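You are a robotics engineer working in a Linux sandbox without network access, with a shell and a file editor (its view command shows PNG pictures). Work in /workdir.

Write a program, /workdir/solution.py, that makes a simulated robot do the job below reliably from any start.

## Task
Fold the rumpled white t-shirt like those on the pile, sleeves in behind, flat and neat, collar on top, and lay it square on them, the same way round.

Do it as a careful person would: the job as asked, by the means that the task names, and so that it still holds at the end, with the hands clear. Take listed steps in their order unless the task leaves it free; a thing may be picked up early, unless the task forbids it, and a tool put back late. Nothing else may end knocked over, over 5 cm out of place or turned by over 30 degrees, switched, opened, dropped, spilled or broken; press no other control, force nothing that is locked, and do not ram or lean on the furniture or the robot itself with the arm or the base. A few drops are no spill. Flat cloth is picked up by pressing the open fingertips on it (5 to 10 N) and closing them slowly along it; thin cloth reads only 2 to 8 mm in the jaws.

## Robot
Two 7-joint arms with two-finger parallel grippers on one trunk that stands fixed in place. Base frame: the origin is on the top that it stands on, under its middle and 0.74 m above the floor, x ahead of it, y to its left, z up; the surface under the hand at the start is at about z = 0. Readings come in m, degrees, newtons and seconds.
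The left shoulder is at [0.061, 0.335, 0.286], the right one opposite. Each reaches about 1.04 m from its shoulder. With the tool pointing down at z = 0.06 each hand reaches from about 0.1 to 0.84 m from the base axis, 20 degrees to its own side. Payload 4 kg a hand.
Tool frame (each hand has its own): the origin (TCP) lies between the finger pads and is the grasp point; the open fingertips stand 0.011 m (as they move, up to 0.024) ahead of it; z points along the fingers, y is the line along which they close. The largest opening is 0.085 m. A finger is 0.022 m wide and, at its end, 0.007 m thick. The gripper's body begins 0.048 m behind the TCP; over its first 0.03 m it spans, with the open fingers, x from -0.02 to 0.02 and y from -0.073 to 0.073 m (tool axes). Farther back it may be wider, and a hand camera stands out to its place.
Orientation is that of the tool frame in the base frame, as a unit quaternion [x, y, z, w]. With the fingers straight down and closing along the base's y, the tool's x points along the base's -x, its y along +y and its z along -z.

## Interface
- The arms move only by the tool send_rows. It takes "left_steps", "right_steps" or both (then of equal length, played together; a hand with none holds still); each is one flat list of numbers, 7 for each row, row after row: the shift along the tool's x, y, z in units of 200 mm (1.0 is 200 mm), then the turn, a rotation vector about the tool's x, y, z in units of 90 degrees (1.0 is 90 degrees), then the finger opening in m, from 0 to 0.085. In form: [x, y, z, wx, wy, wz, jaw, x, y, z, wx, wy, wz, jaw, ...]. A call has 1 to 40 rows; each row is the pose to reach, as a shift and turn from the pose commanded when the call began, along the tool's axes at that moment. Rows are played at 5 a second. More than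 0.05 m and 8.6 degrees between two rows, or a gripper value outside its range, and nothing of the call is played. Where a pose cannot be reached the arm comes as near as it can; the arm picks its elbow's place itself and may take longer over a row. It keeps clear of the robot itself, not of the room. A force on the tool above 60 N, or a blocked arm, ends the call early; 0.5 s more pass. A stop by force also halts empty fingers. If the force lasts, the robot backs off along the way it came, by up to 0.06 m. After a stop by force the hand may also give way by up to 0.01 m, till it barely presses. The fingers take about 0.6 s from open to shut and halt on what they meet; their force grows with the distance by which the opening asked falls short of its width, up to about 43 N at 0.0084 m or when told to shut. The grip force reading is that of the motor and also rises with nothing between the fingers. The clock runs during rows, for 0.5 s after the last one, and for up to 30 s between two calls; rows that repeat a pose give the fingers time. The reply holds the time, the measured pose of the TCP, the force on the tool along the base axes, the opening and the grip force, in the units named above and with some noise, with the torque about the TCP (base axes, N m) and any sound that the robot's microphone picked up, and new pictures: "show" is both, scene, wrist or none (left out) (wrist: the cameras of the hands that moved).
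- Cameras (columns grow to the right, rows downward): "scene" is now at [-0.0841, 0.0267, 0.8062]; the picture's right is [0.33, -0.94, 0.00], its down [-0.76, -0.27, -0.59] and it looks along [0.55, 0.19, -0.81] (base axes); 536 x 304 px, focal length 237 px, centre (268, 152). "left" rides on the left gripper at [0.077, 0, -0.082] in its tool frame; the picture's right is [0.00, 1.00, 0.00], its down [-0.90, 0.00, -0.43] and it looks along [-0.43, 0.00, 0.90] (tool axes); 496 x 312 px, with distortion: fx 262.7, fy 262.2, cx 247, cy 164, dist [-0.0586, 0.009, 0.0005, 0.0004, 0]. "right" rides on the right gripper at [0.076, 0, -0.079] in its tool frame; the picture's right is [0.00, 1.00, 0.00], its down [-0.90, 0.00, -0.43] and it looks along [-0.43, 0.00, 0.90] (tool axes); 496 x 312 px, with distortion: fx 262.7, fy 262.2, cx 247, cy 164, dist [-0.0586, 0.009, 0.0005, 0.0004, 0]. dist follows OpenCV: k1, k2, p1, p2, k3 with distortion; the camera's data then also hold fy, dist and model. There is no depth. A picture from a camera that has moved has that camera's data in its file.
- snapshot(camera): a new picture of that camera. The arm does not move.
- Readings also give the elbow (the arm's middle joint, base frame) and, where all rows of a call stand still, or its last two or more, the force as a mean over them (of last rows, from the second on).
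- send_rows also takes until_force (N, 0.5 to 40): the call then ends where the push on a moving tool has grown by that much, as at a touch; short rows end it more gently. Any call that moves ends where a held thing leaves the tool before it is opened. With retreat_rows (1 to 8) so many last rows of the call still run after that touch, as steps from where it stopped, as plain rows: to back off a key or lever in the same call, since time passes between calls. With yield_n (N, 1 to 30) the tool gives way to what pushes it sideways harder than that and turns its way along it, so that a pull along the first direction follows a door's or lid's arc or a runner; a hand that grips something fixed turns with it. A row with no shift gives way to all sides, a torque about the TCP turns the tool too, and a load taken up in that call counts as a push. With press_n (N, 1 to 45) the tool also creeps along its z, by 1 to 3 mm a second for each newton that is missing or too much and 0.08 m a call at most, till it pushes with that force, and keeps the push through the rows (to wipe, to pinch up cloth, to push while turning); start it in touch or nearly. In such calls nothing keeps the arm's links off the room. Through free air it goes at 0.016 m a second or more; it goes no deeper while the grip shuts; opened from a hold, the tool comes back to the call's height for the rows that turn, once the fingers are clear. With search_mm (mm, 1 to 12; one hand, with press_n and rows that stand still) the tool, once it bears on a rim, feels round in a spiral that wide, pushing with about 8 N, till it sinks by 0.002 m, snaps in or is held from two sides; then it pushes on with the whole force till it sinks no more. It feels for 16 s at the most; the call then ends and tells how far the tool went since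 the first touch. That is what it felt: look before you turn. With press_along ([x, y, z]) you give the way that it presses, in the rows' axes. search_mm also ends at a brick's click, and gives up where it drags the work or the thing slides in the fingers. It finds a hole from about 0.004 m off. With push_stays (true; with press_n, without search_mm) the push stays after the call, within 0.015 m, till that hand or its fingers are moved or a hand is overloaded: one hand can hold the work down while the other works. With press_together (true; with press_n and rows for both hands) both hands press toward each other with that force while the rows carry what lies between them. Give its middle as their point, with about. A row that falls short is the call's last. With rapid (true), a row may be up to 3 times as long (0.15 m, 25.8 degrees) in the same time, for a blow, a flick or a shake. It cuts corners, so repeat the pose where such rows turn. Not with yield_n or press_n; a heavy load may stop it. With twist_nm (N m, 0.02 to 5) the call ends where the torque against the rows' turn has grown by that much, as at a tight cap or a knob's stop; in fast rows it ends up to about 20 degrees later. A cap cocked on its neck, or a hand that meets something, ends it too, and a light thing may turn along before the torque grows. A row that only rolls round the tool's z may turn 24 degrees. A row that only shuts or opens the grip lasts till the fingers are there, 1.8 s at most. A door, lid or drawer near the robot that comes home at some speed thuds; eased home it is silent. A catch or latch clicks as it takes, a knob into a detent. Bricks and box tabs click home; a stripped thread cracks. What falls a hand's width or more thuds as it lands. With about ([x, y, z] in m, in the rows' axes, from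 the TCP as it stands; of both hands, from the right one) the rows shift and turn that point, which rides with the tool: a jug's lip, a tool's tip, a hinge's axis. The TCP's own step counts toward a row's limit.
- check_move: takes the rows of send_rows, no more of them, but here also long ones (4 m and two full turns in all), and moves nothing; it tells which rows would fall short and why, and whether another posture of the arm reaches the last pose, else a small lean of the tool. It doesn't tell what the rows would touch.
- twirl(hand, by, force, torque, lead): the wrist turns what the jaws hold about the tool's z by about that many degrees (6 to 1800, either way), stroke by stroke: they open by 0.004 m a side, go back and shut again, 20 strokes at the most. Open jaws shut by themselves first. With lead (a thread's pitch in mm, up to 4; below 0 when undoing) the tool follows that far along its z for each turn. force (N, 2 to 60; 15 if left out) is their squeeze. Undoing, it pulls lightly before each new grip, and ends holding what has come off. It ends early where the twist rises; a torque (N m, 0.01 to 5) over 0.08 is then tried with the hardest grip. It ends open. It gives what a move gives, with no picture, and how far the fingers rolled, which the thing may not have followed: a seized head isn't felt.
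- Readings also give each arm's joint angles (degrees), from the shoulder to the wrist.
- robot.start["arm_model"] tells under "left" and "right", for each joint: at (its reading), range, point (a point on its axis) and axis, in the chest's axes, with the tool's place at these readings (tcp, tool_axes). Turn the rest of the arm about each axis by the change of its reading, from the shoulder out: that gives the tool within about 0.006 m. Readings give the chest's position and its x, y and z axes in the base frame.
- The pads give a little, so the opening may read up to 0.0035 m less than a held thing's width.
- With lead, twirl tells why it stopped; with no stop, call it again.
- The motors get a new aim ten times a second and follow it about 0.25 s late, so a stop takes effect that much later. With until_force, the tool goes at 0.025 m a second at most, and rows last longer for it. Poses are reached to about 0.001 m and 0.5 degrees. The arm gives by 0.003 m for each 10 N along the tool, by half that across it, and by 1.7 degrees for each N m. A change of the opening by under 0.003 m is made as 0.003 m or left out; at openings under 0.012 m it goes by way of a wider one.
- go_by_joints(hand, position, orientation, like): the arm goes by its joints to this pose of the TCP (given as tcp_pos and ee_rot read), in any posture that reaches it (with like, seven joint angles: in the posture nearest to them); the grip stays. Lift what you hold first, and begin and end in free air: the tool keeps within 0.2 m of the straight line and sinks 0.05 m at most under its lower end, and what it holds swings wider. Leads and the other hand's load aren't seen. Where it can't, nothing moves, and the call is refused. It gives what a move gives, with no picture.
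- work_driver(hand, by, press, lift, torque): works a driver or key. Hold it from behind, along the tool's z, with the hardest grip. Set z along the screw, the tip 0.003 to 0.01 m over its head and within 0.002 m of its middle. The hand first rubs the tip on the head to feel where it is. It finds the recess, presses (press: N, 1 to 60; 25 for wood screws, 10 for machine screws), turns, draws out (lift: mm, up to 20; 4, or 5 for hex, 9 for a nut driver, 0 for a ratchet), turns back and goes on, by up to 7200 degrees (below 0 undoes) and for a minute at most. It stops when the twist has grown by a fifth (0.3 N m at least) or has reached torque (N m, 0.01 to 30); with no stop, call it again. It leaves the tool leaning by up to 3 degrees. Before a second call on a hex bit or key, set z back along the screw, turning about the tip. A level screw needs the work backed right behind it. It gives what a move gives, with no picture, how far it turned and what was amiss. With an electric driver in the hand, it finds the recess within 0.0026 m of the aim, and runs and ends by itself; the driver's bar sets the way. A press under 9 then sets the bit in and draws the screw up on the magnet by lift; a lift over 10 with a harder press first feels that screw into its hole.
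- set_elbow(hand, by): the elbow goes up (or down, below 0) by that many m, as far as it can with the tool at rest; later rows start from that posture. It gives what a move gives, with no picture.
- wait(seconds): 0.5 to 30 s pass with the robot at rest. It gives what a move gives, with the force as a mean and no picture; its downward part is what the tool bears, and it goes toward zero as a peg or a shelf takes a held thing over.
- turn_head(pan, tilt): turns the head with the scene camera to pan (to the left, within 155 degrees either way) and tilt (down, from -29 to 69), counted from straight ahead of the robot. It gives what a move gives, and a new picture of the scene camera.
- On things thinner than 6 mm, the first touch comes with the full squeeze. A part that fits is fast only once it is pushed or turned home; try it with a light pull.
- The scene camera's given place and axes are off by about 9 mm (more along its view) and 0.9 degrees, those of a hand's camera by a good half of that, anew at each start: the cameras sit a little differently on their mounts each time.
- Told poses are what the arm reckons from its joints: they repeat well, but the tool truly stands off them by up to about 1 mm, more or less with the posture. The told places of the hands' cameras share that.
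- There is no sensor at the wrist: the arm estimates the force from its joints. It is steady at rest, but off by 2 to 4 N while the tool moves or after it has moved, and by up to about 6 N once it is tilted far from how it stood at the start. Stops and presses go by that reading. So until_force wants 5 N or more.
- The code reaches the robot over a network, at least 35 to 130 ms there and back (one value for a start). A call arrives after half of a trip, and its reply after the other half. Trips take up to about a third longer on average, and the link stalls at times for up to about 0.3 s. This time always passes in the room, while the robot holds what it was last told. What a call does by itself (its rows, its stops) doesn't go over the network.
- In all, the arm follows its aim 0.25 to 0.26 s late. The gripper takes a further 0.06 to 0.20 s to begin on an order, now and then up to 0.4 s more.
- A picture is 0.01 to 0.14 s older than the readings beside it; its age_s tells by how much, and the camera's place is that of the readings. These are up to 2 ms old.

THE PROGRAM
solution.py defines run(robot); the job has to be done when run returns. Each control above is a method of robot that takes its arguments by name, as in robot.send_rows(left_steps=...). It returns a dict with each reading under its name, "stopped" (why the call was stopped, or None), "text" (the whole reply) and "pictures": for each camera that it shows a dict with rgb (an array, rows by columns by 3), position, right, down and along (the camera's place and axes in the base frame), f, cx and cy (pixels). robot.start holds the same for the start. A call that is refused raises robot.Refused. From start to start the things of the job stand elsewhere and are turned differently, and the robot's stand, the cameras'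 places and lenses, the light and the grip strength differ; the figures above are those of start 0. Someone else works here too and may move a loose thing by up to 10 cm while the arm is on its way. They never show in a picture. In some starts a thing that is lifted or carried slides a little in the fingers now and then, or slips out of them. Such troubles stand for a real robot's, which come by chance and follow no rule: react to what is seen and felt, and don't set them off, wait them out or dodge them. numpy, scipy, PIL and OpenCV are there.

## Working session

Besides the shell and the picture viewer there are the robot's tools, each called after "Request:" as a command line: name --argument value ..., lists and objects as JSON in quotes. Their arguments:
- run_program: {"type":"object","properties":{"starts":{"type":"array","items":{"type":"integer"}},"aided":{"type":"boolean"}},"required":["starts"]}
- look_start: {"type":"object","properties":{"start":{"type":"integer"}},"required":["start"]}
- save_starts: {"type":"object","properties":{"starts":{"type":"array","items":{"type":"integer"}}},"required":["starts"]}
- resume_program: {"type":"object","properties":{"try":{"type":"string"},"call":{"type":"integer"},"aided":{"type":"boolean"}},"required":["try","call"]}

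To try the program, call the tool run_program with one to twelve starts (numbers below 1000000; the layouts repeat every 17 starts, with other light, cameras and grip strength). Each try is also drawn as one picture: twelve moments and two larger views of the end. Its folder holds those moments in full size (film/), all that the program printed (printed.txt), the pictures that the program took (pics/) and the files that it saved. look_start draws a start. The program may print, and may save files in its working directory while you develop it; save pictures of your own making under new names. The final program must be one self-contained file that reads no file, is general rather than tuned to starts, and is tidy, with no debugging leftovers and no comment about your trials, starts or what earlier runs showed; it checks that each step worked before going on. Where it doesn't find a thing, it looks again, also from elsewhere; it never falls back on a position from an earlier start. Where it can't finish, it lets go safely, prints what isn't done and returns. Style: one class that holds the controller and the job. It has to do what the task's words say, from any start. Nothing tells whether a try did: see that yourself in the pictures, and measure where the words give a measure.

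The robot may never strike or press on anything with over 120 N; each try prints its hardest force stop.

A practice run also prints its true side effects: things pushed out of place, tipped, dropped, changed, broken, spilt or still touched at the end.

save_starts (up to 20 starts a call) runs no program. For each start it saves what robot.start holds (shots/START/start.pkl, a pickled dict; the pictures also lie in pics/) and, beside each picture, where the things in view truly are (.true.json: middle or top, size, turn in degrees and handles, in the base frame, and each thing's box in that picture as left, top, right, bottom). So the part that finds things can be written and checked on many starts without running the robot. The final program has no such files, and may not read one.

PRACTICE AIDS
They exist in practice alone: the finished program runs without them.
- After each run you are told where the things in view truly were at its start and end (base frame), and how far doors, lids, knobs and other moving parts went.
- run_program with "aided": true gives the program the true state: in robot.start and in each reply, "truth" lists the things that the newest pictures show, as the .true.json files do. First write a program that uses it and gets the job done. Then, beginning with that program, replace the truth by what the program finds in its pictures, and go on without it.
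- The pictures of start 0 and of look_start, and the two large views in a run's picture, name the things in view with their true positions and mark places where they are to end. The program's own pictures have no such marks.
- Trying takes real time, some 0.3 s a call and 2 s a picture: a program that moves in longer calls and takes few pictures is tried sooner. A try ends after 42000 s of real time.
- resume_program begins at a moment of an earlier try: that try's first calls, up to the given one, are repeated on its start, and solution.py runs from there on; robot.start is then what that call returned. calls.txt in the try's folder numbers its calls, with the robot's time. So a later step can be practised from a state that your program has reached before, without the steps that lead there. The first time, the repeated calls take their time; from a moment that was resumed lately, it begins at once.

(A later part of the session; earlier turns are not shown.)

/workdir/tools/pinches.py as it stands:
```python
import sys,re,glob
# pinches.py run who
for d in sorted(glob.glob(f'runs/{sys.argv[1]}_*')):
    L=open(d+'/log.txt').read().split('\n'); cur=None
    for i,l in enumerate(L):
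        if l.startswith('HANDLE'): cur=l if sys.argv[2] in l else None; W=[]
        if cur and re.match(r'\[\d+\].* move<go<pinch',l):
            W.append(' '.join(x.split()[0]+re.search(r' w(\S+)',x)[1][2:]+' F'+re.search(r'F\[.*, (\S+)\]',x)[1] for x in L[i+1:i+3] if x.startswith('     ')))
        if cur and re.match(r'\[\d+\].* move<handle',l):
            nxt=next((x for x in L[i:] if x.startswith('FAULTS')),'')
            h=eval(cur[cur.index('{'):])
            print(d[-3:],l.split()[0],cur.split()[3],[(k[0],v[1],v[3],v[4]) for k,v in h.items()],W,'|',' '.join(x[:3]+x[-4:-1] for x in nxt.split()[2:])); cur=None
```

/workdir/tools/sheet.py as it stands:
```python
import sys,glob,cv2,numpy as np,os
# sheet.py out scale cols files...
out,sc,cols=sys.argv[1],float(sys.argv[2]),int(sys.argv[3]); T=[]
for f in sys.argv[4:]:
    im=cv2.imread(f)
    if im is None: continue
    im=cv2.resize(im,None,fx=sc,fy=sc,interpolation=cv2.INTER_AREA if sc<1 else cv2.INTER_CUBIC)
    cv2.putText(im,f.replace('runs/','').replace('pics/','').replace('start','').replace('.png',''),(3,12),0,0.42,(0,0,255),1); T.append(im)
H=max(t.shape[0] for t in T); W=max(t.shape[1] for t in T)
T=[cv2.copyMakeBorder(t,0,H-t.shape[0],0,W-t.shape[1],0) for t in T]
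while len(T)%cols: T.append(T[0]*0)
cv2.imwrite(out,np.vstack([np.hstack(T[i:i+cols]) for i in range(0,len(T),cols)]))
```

View /workdir/view/s.png

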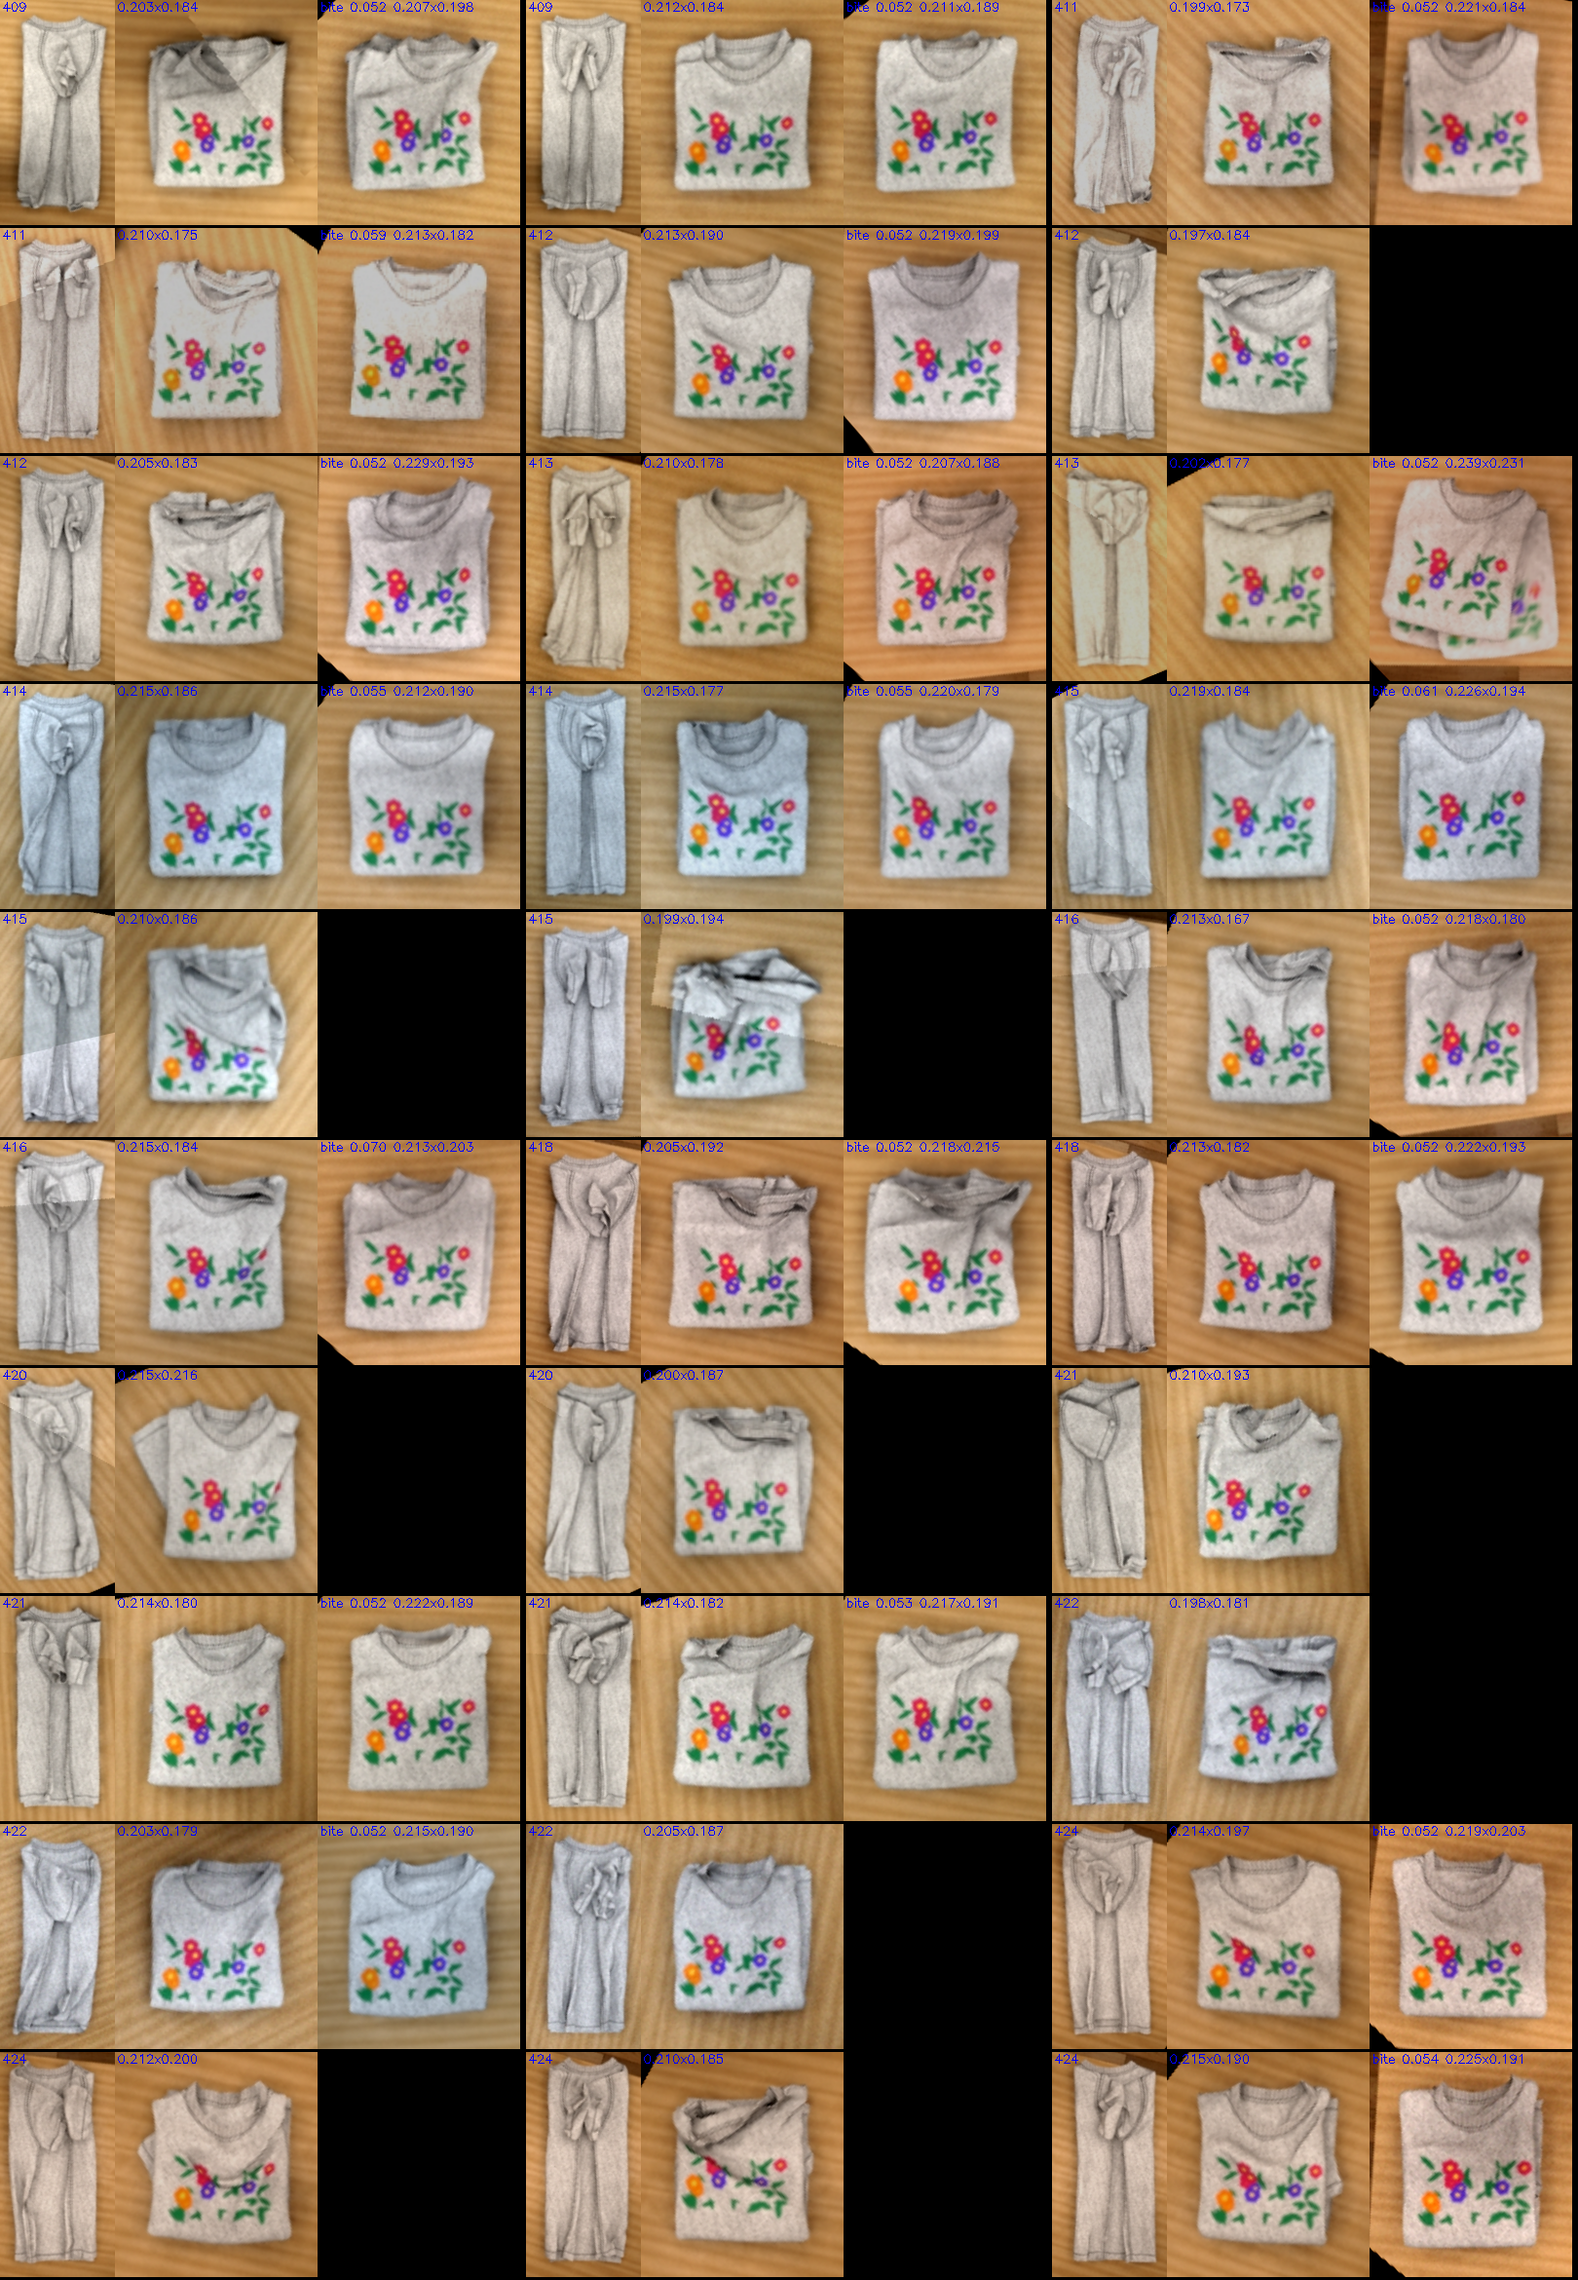

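```bash
cd /workdir && python3 tools/pinches.py 022 fold_in_half | cut -c1-150; for k in 409 411 412 413 414 415 416 418 420 421 422 424; do echo $k $(grep -h "^DRAG" runs/022_start$k/log.txt | cut -d' ' -f2); done
```

```text
409 [160] 2.2 [('l', 13, 0, 6), ('r', 9, 0, 13)] ['l0044 F-9 r0065 F-46'] | ple0.0 bul0.2 mid0.3 cor0.3 siz0.7
409 [373] 2.9 [('l', 19, 0, 6), ('r', 9, 0, 13)] ['l0065 F-7 r0047 F-46'] | ple0.1 bul0.3 mid0.1 cor0.5 siz0.3
411 [151] 1.9 [('l', 13, 0, 13), ('r', 19, 0, 9)] ['l0046 F-54 r0032 F-6'] | ple0.0 bul0.4 mid0.0 cor0.5 siz0.9
411 [287] 0.4 [('l', 0, 0, 6), ('r', 6, 0, 0)] ['l0066 F125 r0035 F-13'] | ple0.0 bul0.6 mid0.2 cor0.6 siz0.4
412 [200] 1.8 [('r', 19, 0, 13), ('l', 6, 0, 9)] ['l0062 F5 r0059 F-55'] | ple0.4 bul0.5 mid0.0 cor0.8 siz0.3
412 [374] 2.1 [('r', 19, 0, 9), ('l', 9, 0, 13)] ['l0059 F20 r0055 F-59'] | ple0.3 bul0.2 mid0.5 cor0.4 siz1.0
412 [457] 2.4 [('r', 19, 0, 9), ('l', 9, 0, 13)] ['l0082 F5 r0082 F-55'] | ple0.3 bul0.1 mid0.1 cor0.4 siz0.7
413 [120] 1.1 [('r', 13, 0, 9), ('l', 13, 0, 13)] ['l0065 F17 r0048 F-60'] | ple0.0 bul0.5 mid0.1 cor0.5 siz0.2
413 [329] 2.2 [('l', 9, 0, 13), ('r', 6, 0, 9)] ['l0071 F-55 r0068 F99'] | ple0.0 bul0.3 mid0.2 cor0.4 siz0.6
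414 [220] 1.0 [('l', 0, 0, 0), ('r', 0, 0, 0)] ['l0036 F2 r0061 F90'] | ple0.0 bul0.3 mid0.0 cor0.5 siz0.1
414 [563] 7.1 [('l', 18, 0, 6), ('r', 6, 0, 12)] ['l0065 F-36 r004 F-20'] | ple0.6 bul0.2 mid0.0 cor0.4 siz0.3
415 [184] 5.9 [('r', 13, 0, 19), ('l', 9, 0, 19)] ['l0053 F59 r0048 F-115'] | ple0.0 bul0.1 mid0.3 cor0.6 siz0.2
415 [458] 3.4 [('l', 6, 0, 0), ('r', 0, 0, 6)] ['l0048 F-3 r0029 F89'] | ple1.8 bul0.6 mid0.2 cor0.6 siz0.6
415 [584] 4.6 [('l', 19, 0, 9), ('r', 13, 0, 6)] ['l0033 F-22 r0044 F132'] | ple1.9 bul1.5 mid0.6 cor1.2 siz1.1
416 [221] 1.1 [('r', 13, 0, 9), ('l', 13, 0, 13)] ['l0038 F26 r0083 F-63'] | ple0.2 bul0.1 mid0.2 cor0.4 siz0.6
416 [439] 0.9 [('r', 9, 0, 6), ('l', 13, 0, 13)] ['l0058 F20 r0038 F-69'] | ple0.0 bul0.3 mid0.0 cor0.6 siz0.0
418 [202] 0.8 [('r', 13, 0, 9), ('l', 9, 0, 9)] ['l0046 F22 r0061 F-65'] | ple0.6 bul0.2 mid0.4 cor0.4 siz0.9
418 [374] 2.3 [('r', 19, 0, 9), ('l', 9, 0, 13)] ['l0057 F15 r0061 F-57'] | ple0.0 bul0.5 mid0.0 cor0.6 siz0.5
420 [175] 1.8 [('l', 6, 0, 13), ('r', 9, 0, 9)] ['l0046 F-42 r0049 F88'] | ple0.3 bul2.2 mid0.9 cor1.4 siz1.3
420 [300] 0.5 [('r', 6, 0, 6), ('l', 9, 0, 6)] ['l0042 F101 r0065 F-46'] | ple0.0 bul0.2 mid0.4 cor0.2 siz0.9
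421 [151] 6.1 [('r', 13, 0, 13), ('l', 13, 0, 6)] ['l0047 F-40 r0043 F28'] | ple1.0 bul0.3 mid0.6 cor0.6 siz0.5
421 [286] 4.6 [('r', 13, 0, 9), ('l', 13, 0, 9)] ['l0058 F-45 r0043 F31'] | ple0.0 bul0.2 mid0.0 cor0.5 siz0.3
421 [452] 6.5 [('r', 19, 0, 19), ('l', 13, 0, 6)] ['l0043 F-28 r0058 F40'] | ple0.8 bul0.2 mid0.1 cor0.8 siz0.3
422 [136] 3.3 [('r', 13, 0, 9), ('l', 9, 0, 6)] ['l0058 F-39 r0045 F39'] | ple2.0 bul0.3 mid0.7 cor0.6 siz0.9
422 [212] 2.7 [('l', 6, 0, 0), ('r', 0, 0, 6)] ['l0045 F-30 r0035 F126'] | ple0.0 bul0.3 mid0.2 cor0.5 siz0.6
422 [450] 3.6 [('r', 6, 0, 0), ('l', 6, 0, 6)] ['l0061 F-50 r0064 F53'] | ple0.3 bul0.2 mid0.5 cor0.5 siz0.6
424 [115] 1.5 [('r', 19, 0, 9), ('l', 6, 0, 9)] ['l0048 F13 r0048 F-58'] | ple0.0 bul0.4 mid0.4 cor0.6 siz0.3
424 [244] 1.0 [('r', 9, 0, 6), ('l', 13, 0, 13)] ['l004 F33 r0043 F-69'] | ple0.8 bul1.1 mid0.3 cor0.9 siz0.5
424 [331] 2.1 [('r', 19, 0, 9), ('l', 9, 0, 13)] ['l006 F18 r0043 F-57'] | ple3.8 bul0.5 mid0.4 cor0.7 siz0.4
424 [415] 2.0 [('r', 19, 0, 9), ('l', 9, 0, 13)] ['l006 F23 r0048 F-58'] | ple0.8 bul0.7 mid0.0 cor0.8 siz0.2
409 0.05 0.05
411 0.0 0.0
412 0.05 0.05 0.1
413 0.1 0.15
414 0.05 0.05
415 0.0 0.1 0.05
416 0.1 0.15
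418 0.1 0.05
420 0.15 0.15
421 0.1 0.1 0.1
422 0.1 0.0 0.1
424 0.05 0.1 0.05 0.05
```

```bash
cd /workdir && for k in 413 420; do echo == $k; grep -n -B9 -A3 "the force on t" runs/022_start$k/log.txt | grep -E "HANDLE|STOP|^[0-9]+.     [lr] |flat|sides" | cut -c1-230 | head -24; done; ls runs/022_start420 | grep png | tr '\n' ' '
```

```text
== 413
76-     r [0.608, -0.365, 0.318] F[-1.3, 2.3, -0.6] w0.0852 g0.0 q[-5, 20, -2, 83, 1, 58, -1]
79-     r [0.632, -0.371, 0.17] F[0.2, 1.5, 1.3] w0.0852 g0.2 q[-4, 42, 1, 70, -1, 68, -85]
81-     r [0.632, -0.37, 0.17] F[-0.1, 0.9, 1.0] w0.0 g24.7 q[-3, 42, 1, 70, -1, 68, -86]
83-     r [0.653, -0.371, 0.076] F[0.3, 0.8, 1.0] w0.0 g25.3 q[-3, 51, 2, 70, -2, 59, -85]
84:[42] t=129.0 real=5 26 feel_pile<survey<run STOP=stopped in row 11 (right hand): the force on the tool changed by as much as was asked; the commanded pose now lies on the row's line, as far along as the tool got
85-     r [0.653, -0.371, 0.062] F[0.1, 0.9, 2.4] w0.0 g20.5 q[-3, 52, 2, 71, -2, 57, -85]
87-     r [0.631, -0.371, 0.169] F[-0.5, 1.5, -0.9] w0.0 g25.0 q[-3, 42, 3, 71, -2, 67, -84]
676-flat m0.93 e5.7 ple0.0 cor0.0 end0.7 pla2.2 (0.371,-0.432) 92
677-HANDLE fold_sides cost 0.0 total 0.0 {'right': ['(0.497,-0.401)', 0, '(0.415,-0.405)', 0, 0], 'left': ['(0.570,-0.104)', 0, '(0.325,-0.100)', 0, 0]}
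678-[276] t=899.1 real=9 go_by_joints travel<approach<handle<fold_sides
679-     r [0.518, -0.4, 0.124] F[1.4, 0.1, 1.1] w0.0852 g0.0 q[-8, 33, 2, 98, -1, 49, -78]
680-[277] t=902.7 real=5 go_by_joints travel<approach<handle<fold_sides
681-     l [0.591, -0.099, 0.126] F[0.2, -0.5, -0.3] w0.0848 g0.1 q[35, 56, 0, 51, -9, 68, 55]
682-[278] t=904.0 real=3 1 move<approach<handle<fold_sides
683-     l [0.591, -0.098, 0.125] F[0.9, -0.3, -0.6] w0.0304 g0.0 q[35, 56, 0, 52, -9, 67, 56]
684-     r [0.518, -0.4, 0.125] F[0.4, 0.0, 0.1] w0.0299 g0.0 q[-8, 32, 2, 99, -1, 48, -78]
685:[280] t=905.4 real=7 11 move<go<pinch<handle STOP=stopped in row 4 (right hand): the force on the tool passed its limit at 60 N (the readings are from after the stop); the commanded pose is now the measured one
686-     l [0.586, -0.104, 0.047] F[0.5, 0.6, -1.2] w0.0304 g0.1 q[40, 66, 4, 44, -4, 71, 51]
687-     r [0.52, -0.402, 0.06] F[-2.0, 1.2, 4.0] w0.0308 g0.0 q[-8, 39, 2, 103, -3, 38, -76]
689-[281] t=906.7 real=7 3 move<let_go<recovering<fold_sides
690-     l [0.585, -0.104, 0.125] F[0.8, 0.6, -0.3] w0.0503 g0.0 q[40, 61, 3, 39, -4, 79, 50]
691-[282] t=908.1 real=7 3 move<let_go<recovering<fold_sides
== 420
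71-     r [0.605, -0.339, 0.318] F[-2.2, 1.3, -1.2] w0.0851 g0.0 q[-1, 19, 0, 84, 0, 58, 0]
74-     r [0.628, -0.344, 0.17] F[-1.3, 0.5, 0.0] w0.0851 g0.1 q[0, 41, 3, 71, -2, 67, -87]
76-     r [0.629, -0.344, 0.17] F[-2.0, 0.3, -0.4] w0.0 g31.2 q[0, 42, 3, 71, -2, 68, -87]
78-     r [0.649, -0.344, 0.082] F[-0.7, 1.1, 0.9] w0.0 g30.8 q[-1, 50, 2, 72, -1, 58, -87]
79:[41] t=128.1 real=6 25 feel_pile<survey<run STOP=stopped in row 14 (right hand): the force on the tool changed by as much as was asked; the commanded pose now lies on the row's line, as far along as the tool got
80-     r [0.65, -0.344, 0.062] F[-1.2, 1.0, 3.7] w0.0 g29.5 q[-1, 51, 2, 73, -2, 56, -87]
82-     r [0.627, -0.344, 0.17] F[-1.2, -0.7, 0.8] w0.0 g31.1 q[0, 41, 2, 72, -2, 67, -87]
248-sides 1.000 0.232 m0.94 0 (0.000,-0.000) (0.375,-0.424)
249-HANDLE fold_sides cost 0.0 total -1.0 {'right': ['(0.501,-0.398)', 0, '(0.423,-0.402)', 0, 0], 'left': ['(0.560,-0.097)', 0, '(0.336,-0.096)', 0, 0]}
250-[104] t=362.7 real=8 go_by_joints travel<approach<handle<fold_sides
251-     r [0.522, -0.396, 0.125] F[-2.8, -0.9, 0.2] w0.0505 g0.0 q[-7, 33, 2, 98, -1, 50, -78]
252-[105] t=366.3 real=5 go_by_joints travel<approach<handle<fold_sides
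253-     l [0.581, -0.096, 0.124] F[-1.3, 0.0, -0.4] w0.0851 g0.1 q[39, 60, -1, 42, 1, 78, 47]
254-[106] t=367.6 real=3 1 move<approach<handle<fold_sides
255-     l [0.582, -0.096, 0.125] F[-1.3, -1.3, -0.2] w0.0304 g0.1 q[39, 60, -1, 40, 1, 79, 48]
256-     r [0.522, -0.397, 0.125] F[-3.2, -1.2, 0.7] w0.0304 g0.0 q[-8, 33, 2, 98, -2, 50, -77]
257:[108] t=369.3 real=12 11 move<go<pinch<handle STOP=stopped in row 4 (right hand): the force on the tool passed its limit at 60 N (the readings are from after the stop); the commanded pose is now the measured one
258-     l [0.574, -0.096, 0.035] F[-0.1, -0.5, -1.2] w0.0304 g0.0 q[39, 64, -1, 49, 2, 67, 46]
259-     r [0.519, -0.398, 0.048] F[-1.1, 1.0, 0.0] w0.0281 g0.0 q[-7, 40, 2, 102, -2, 37, -77]
261-[109] t=371.1 real=9 4 move<let_go<recovering<fold_sides
262-     l [0.574, -0.096, 0.126] F[-1.2, -1.4, 0.5] w0.0505 g0.1 q[39, 59, -2, 44, 2, 78, 46]
263-[110] t=372.6 real=2 3 move<let_go<recovering<fold_sides
480-     l [0.375, -0.087, 0.126] F[-0.6, -2.0, -0.7] w0.0851 g0.1 q[53, 39, 0, 86, 0, 55, 122]
482-     r [0.337, -0.55, 0.125] F[-1.4, -1.6, -0.5] w0.0851 g0.1 q[-37, 21, 2, 119, -1, 40, 53]
film.png v01_draw_out.png v02_open_up.png v03_pair.png v04_flat.png v05_pair.png v06_flat.png v07_pair.png v08_side.png v09_side.png v10_side.png v11_side.png v12_side.png v13_side.png v14_packet.png v15_draw_out.png v16_open_up.png v17_open_up.png v18_pair.png v19_draw_out.png v20_open_up.png v21_pair.png v22_flat.png v23_pair.png v24_side.png v25_side.png v26_packet.png 
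```

```bash
cd /workdir && ls runs/022_start413 | grep -E "flat|side" | tr '\n' ' '; python3 tools/sheet.py view/s.png 1 6 runs/022_start420/v0{4,6,8,9}*.png runs/022_start420/v1{0,2}*.png $(ls runs/022_start413/v*_{flat,side}.png | sort | sed -n 5,16p); grep -E "^(HANDLE|flat|laid|LOOK)" runs/022_start413/log.txt | sed -n 22,48p | cut -c1-200
```

```text
v04_flat.png v05_side.png v06_side.png v07_side.png v14_end_side0.pkl v14_end_side0.png v15_end_side1.pkl v15_end_side1.png v16_end_side2.pkl v16_end_side2.png v23_flat.png v25_flat.png v27_flat.png v29_flat.png v31_flat.png v33_flat.png v34_side.png v35_side.png v36_side.png v37_side.png v53_flat.png v55_flat.png v57_flat.png v58_side.png v59_side.png HANDLE draw_out cost 0.2 total 0.2 {'right': ['(0.691,-0.341)', 0, '(0.326,-0.541)', -150, 0]}
LOOK (0.370,-0.446) area 0.038 cut 0
flat m0.25 e12.9 shainf (0.171,-0.698) 35
HANDLE draw_out cost 0.3 total -3.7 {'right': ['(0.368,-0.357)', 0, '(0.298,-0.527)', -148, 0]}
LOOK (0.391,-0.315) area 0.056 cut 0
HANDLE open_up cost 0.1 total 0.3 {'right': ['(0.313,-0.509)', 0, '(0.395,-0.418)', 55, 0], 'left': ['(0.440,-0.121)', 0, '(0.147,-0.094)', 55, 0]}
LOOK (0.351,-0.202) area 0.091 cut 0
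flat m0.63 e10.7 shainf (0.259,-0.444) 73
laid by shoulders drag 0.065 cost 1.2 best folding place cost 11.56
HANDLE lay_face_down cost 1.2 total 23.6 {'left': ['(0.193,-0.079)', 0, '(0.231,-0.059)', 9, 0], 'right': ['(0.440,-0.119)', 0, '(0.489,-0.059)', 9, 0]}
LOOK (0.362,-0.221) area 0.140 cut 0
flat m0.92 e6.0 ple0.2 cor0.6 end0.0 pla2.2 (0.364,-0.434) 92
laid by shoulders drag 0.065 cost 1.5 best folding place cost 11.56
HANDLE lay_face_down cost 1.5 total 23.0 {'left': ['(0.226,-0.068)', 0, '(0.231,-0.059)', 0, 0], 'right': ['(0.477,-0.071)', 0, '(0.489,-0.059)', 0, 0]}
LOOK (0.361,-0.226) area 0.138 cut 0
flat m0.93 e6.4 ple0.9 cor0.0 end0.5 pla2.2 (0.365,-0.438) 90
laid by shoulders drag 0.065 cost 1.4 best folding place cost 11.56
HANDLE lay_face_down cost 1.4 total 22.9 {'left': ['(0.237,-0.064)', 0, '(0.231,-0.059)', 2, 0], 'right': ['(0.487,-0.076)', 0, '(0.489,-0.059)', 2, 0]}
LOOK (0.365,-0.222) area 0.139 cut 0
flat m0.92 e6.4 ple0.4 cor0.0 end0.6 pla2.2 (0.377,-0.435) 94
laid by shoulders drag 0.065 cost 1.4 best folding place cost 11.56
HANDLE lay_face_down cost 1.4 total 22.9 {'left': ['(0.227,-0.071)', 0, '(0.231,-0.059)', 0, 0], 'right': ['(0.477,-0.068)', 0, '(0.489,-0.059)', 0, 0]}
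LOOK (0.367,-0.222) area 0.141 cut 0
flat m0.93 e5.6 ple0.0 cor0.0 end0.6 pla2.2 (0.373,-0.435) 92
laid by shoulders drag 0.065 cost 1.4 best folding place cost 11.56
HANDLE lay_face_down cost 1.4 total 22.9 {'left': ['(0.232,-0.068)', 0, '(0.231,-0.059)', 0, 0], 'right': ['(0.483,-0.066)', 0, '(0.489,-0.059)', 0, 0]}
LOOK (0.367,-0.221) area 0.142 cut 0
```

View /workdir/view/s.png

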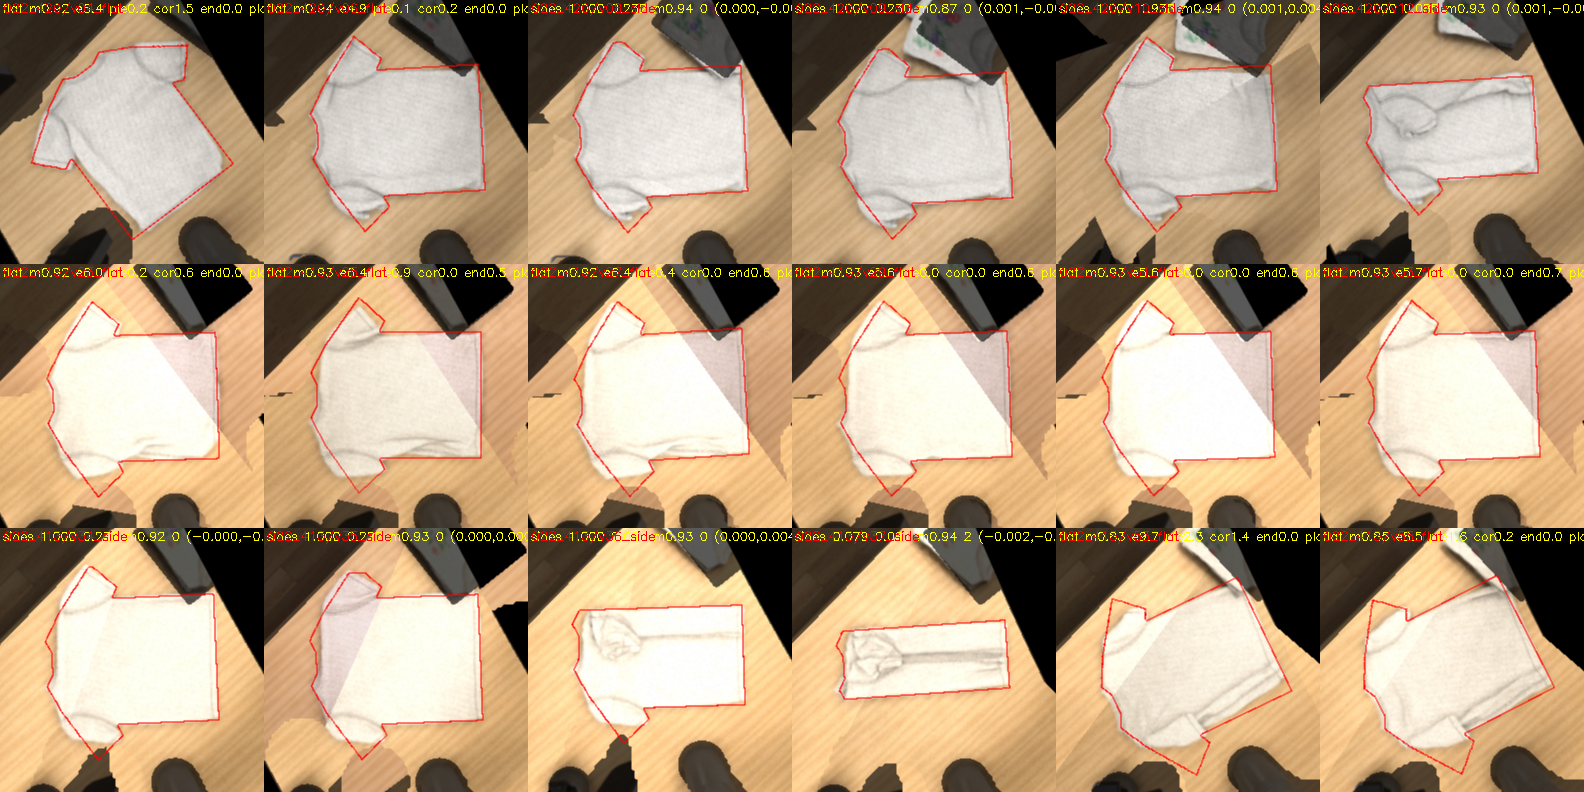

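```bash
cd /workdir && cat > /tmp/t5.py <<'EOF'
import re,glob,numpy as np,sys
R={'hem':[],'shoulders':[]}
for f in sorted(glob.glob('runs/02[12]_*/log.txt')):
    name=None; pend=None
    for l in open(f):
        m=re.match(r'laid by (\w+) drag (\S+)',l)
        if m: name,drag=m[1],float(m[2])
        if l.startswith('HANDLE'):
            pend=None
            if 'lay_face' in l:
                p=[complex(float(a),float(b)) for a,b in re.findall(r"\((\S+?),(\S+?)\)'",l)]; pend=(name,drag,p[1],p[3])
        if l.startswith('trying'): pend=None
        m=re.match(r'flat m(\S+) .*pla.* \((\S+),(\S+)\) (\S+)',l)
        if m and pend:
            n,d,a,b=pend; o=complex(float(m[2]),float(m[3])); w=np.exp(1j*np.radians(float(m[4]))); u=(a-b)/abs(a-b)*1j; u*=np.sign((u/w).real)
            po=(a+b)/2-u*(0.032 if n=='hem' else 0.357); e=(o+0.22*w-po-0.22*u)/u; R[n].append((e.real*100,e.imag*100,np.degrees(np.angle(w/u)),d)); pend=None
np.set_printoptions(precision=1,suppress=True)
for n,v in R.items():
    v=np.array(v); print(n,len(v)); print(np.percentile(v[:,:3],[5,25,50,75,95],axis=0).T)
EOF
python3 /tmp/t5.py; grep -h -B12 "CHECK" runs/022_*/log.txt | grep -E "CHECK|HANDLE" | cut -c1-270 | awk 'NR%2==1{a=$0} NR%2==0{print a; print $0}' | head -40
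```

```text
hem 43
[[-1.4  0.4  1.2  1.6  1.9]
 [-1.2 -0.3  0.2  0.6  1.6]
 [-3.  -1.   0.1  1.6  3.9]]
shoulders 73
[[-2.1 -1.8 -1.6 -1.2 -0.5]
 [-1.  -0.5 -0.1  0.4  1.1]
 [-4.3 -2.   0.   1.9  4.5]]
HANDLE lay_face_down cost 9.0 total 43.9 {'left': ['(0.143,-0.020)', 0, '(0.261,-0.299)', -160, 0], 'right': ['(0.294,-0.254)', 10, '(0.033,-0.125)', -160, 10]}
  CHECK right hand would fall short: row 27 (row 27: joint 4, 7 at its end (1 is at the shoulder); short by 0.019 m and 0.0 degrees; another posture of the arm reaches the last pose)
HANDLE lay_face_down cost 9.0 total 43.6 {'left': ['(0.142,-0.019)', 0, '(0.261,-0.299)', -160, 0], 'right': ['(0.293,-0.254)', 10, '(0.033,-0.125)', -160, 10]}
  CHECK right hand would fall short: row 27 (row 27: joint 4, 7 at its end (1 is at the shoulder); short by 0.02 m and 0.0 degrees; another posture of the arm reaches the last pose)
HANDLE lay_face_down cost 9.0 total 45.2 {'left': ['(0.142,-0.020)', 0, '(0.261,-0.299)', -160, 0], 'right': ['(0.293,-0.254)', 10, '(0.033,-0.125)', -160, 9]}
  CHECK right hand would fall short: row 27 (row 27: joint 4, 7 at its end (1 is at the shoulder); short by 0.012 m and 0.0 degrees; another posture of the arm reaches the last pose)
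HANDLE open_up cost 8.1 total 12.9 {'right': ['(0.203,-0.464)', 21, '(0.526,-0.052)', 57, 0], 'left': ['(0.228,-0.051)', 0, '(0.189,0.190)', 57, 32]}
  CHECK left hand would fall short: row 14, 15 (row 14: the arm would meet the robot's body; short by 0.019 m and 4.0 degrees; another posture of the arm reaches the last pose)
HANDLE open_up cost 8.3 total 13.1 {'right': ['(0.204,-0.463)', 21, '(0.509,-0.019)', 64, 0], 'left': ['(0.228,-0.049)', 0, '(0.144,0.178)', 64, 31]}
  CHECK left hand would fall short: row 15, 16, 17, 18, 19, 20, 21, 22, 23, 24, 25 (row 15: the arm would meet the robot's body; short by 0.044 m and 5.0 degrees; another posture of the arm reaches the last pose)
HANDLE open_up cost 10.4 total 12.6 {'right': ['(0.203,-0.466)', 20, '(0.510,-0.019)', 64, 0], 'left': ['(0.228,-0.050)', 0, '(0.143,0.178)', 64, 32]}
  CHECK left hand would fall short: row 13, 14, 15, 16, 17, 18, 19, 20, 21, 22, 23 (row 13: the arm would meet the robot's body; short by 0.041 m and 5.0 degrees; another posture of the arm reaches the last pose)
HANDLE lay_face_down cost 7.3 total 27.5 {'right': ['(0.279,0.083)', 10, '(0.298,0.111)', -5, 10], 'left': ['(0.472,-0.076)', 10, '(0.480,-0.071)', -5, 10]}
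  CHECK left hand would fall short: row 12 (row 12: the arm would meet the other arm; short by 0.015 m and 2.0 degrees; another posture of the arm reaches the last pose)
HANDLE lay_face_down cost 7.3 total 28.2 {'right': ['(0.280,0.083)', 10, '(0.298,0.111)', -5, 10], 'left': ['(0.473,-0.077)', 10, '(0.480,-0.071)', -5, 10]}
  CHECK left hand would fall short: row 12 (row 12: the arm would meet the other arm; short by 0.013 m and 1.0 degrees; another posture of the arm reaches the last pose)
HANDLE lay_face_down cost 7.3 total 26.4 {'right': ['(0.280,0.082)', 10, '(0.298,0.111)', -5, 10], 'left': ['(0.473,-0.078)', 10, '(0.480,-0.071)', -5, 10]}
  CHECK left hand would fall short: row 12 (row 12: the arm would meet the other arm; short by 0.012 m and 1.0 degrees; another posture of the arm reaches the last pose)
HANDLE lay_face_down cost 7.3 total 19.5 {'right': ['(0.279,0.077)', 9, '(0.298,0.111)', -5, 10], 'left': ['(0.471,-0.083)', 9, '(0.480,-0.071)', -5, 10]}
  CHECK left hand would fall short: row 12 (row 12: the arm would meet the other arm; short by 0.011 m and 1.0 degrees; another posture of the arm reaches the last pose)
  CHECK left hand would fall short: row 12 (row 12: the arm would meet the other arm; short by 0.008 m and 1.0 degrees; another posture of the arm reaches the last pose)
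HANDLE lay_face_down cost 7.7 total 18.8 {'right': ['(0.286,0.077)', 10, '(0.298,0.111)', -3, 10], 'left': ['(0.474,-0.088)', 10, '(0.480,-0.072)', -3, 10]}
  CHECK left hand would fall short: row 14 (row 14: the arm would meet the other arm; short by 0.006 m and 1.0 degrees; another posture of the arm reaches the last pose)
HANDLE open_up cost 6.6 total 11.2 {'right': ['(0.278,-0.451)', 20, '(0.508,-0.003)', 54, 0], 'left': ['(0.234,-0.045)', 0, '(0.147,0.191)', 54, 32]}
  CHECK left hand would fall short: row 13, 14, 15, 16, 17, 18, 19, 20, 21, 22 (row 13: the arm would meet the robot's body; short by 0.053 m and 8.0 degrees; another posture of the arm reaches the last pose)
HANDLE open_up cost 6.7 total 11.7 {'right': ['(0.274,-0.452)', 10, '(0.508,-0.003)', 54, 0], 'left': ['(0.232,-0.044)', 0, '(0.146,0.192)', 54, 31]}
  CHECK left hand would fall short: row 13, 14, 15, 16, 17, 18, 19, 20, 21, 22 (row 13: the arm would meet the robot's body; short by 0.066 m and 9.0 degrees; another posture of the arm reaches the last pose)
HANDLE open_up cost 6.2 total 8.9 {'right': ['(0.274,-0.453)', 10, '(0.508,-0.003)', 54, 0], 'left': ['(0.233,-0.045)', 0, '(0.146,0.191)', 54, 32]}
```

```bash
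cd /workdir && cat tools/rp.py; grep -n -B12 -A22 -m1 "HANDLE fold_in_half" runs/022_start422/log.txt | grep -v "^[0-9]*-     [lr] " | cut -c1-170; sed -n '128,139p' runs/022_start422/calls.txt | cut -c1-150
```

```text
import sys,pickle,re,glob; sys.path[:0]=['/workdir','/workdir/tools']
from job import *; import dev; from dev import c2,deg,draw
from looks import loadlook
class Refused(Exception): pass
def folder(run,k):
    log=open(f'runs/{run}_start{k}/log.txt').read()
    j=ShirtFolder(SimpleNamespace(start=pickle.load(open(f'shots/{k%17}/start.pkl','rb')),Refused=Refused))
    j.edges=[(np.exp(1j*np.radians(a)),d,w) for a,d,w in eval(re.findall(r'^edges (.*)',log,re.M)[-1])]
    x,y,a,l,w,t=map(float,re.findall(r'^pile \((\S+),(\S+)\) (\S+) (\S+)x(\S+) top (\S+)',log,re.M)[-1])
    j.pile=SimpleNamespace(centre=complex(x,y),way=np.exp(1j*np.radians(a)),length=l,width=w,top=t); return j
def view_of(j,run,k,n):
    o,rgb,m,s,i,fr=loadlook(f'runs/{run}_start{k}/look{n:03d}.pkl'); st=np.arange(len(m))*CELL
    v=SimpleNamespace(cells=o+st[:,None]+1j*st,rgb=rgb.astype('f4'),seen=s,visible=s,ink=i,free=fr,cloth=m); return j.outlined(v,m)
def all_looks(run):
    for d in sorted(glob.glob(f'runs/{run}_*')):
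        k=int(d.split('start')[1]); log=open(d+'/log.txt').read().split('\nLOOK ')[1:]
        for f,l in zip(sorted(glob.glob(d+'/look*.pkl')),log):
            tr=re.search(r"TRUE (.*)",l); yield k,int(f[-7:-4]),eval(tr[1]) if tr else None,l
310-[127] t=407.0 real=66 13 move<handle<fold_sides<fold_and_stack
313-[128] t=411.4 real=7 go_by_joints travel<shoot_from<watch<look
315-[129] t=415.0 real=5 go_by_joints travel<shoot_from<watch<look
317-[130] t=416.4 real=3 1 move<shoot_from<watch<look
319-LOOK (0.348,0.172) area 0.075 cut 0
320-   TRUE {'centre': [0.337, 0.16, 0.009], 'corners': [[0.415, 0.387, 0.005], [0.16, 0.089, 0.008], [0.279, -0.035, 0.007], [0.549, 0.277, 0.009]], 'top_z': 0.042, 'own
321-sides 0.091 0.089 m0.95 0 (-0.000,-0.001) (0.484,0.330)
322:HANDLE fold_in_half cost 3.3 total 13.7 {'right': ['(0.188,0.107)', 13, '(0.330,0.271)', 0, 9], 'left': ['(0.297,0.006)', 9, '(0.444,0.173)', 0, 6]}
323-DRAG 0.1
324-[131] t=429.9 real=17 go_by_joints travel<approach<handle<fold_in_half
326-[132] t=433.7 real=6 go_by_joints travel<approach<handle<fold_in_half
328-[133] t=435.1 real=3 1 move<approach<handle<fold_in_half
331-[135] t=438.5 real=49 13 move<go<pinch<handle
334-   audit ['handle', 'fold_in_half', 'fold_and_stack']: left 0.0@0 right 2.6@3 clash 1.0@11 of 22
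335-[136] t=444.1 real=116 22 move<handle<fold_in_half<fold_and_stack
338-[137] t=447.2 real=10 go_by_joints travel<shoot_from<watch<pile_has_moved
340-[138] t=451.4 real=5 go_by_joints travel<shoot_from<watch<pile_has_moved
342-[139] t=452.9 real=3 1 move<shoot_from<watch<pile_has_moved
344-pilebox ['pile_has_moved', 'stack'] (0.559,0.579) -49 0.216x0.182 z 0.032 fill 0.93 [([0.561, 0.576, 0.031], -139.0), ([0.568, 0.569, 0.01], -141.0)]
128 411.4 s go_by_joints
129 415.0 s go_by_joints
130 416.4 s send_rows
131 429.9 s go_by_joints
132 433.7 s go_by_joints
133 435.1 s send_rows
134 435.3 s check_move
135 438.5 s send_rows
136 444.1 s send_rows
137 447.2 s go_by_joints
138 451.4 s go_by_joints
139 452.9 s send_rows
```

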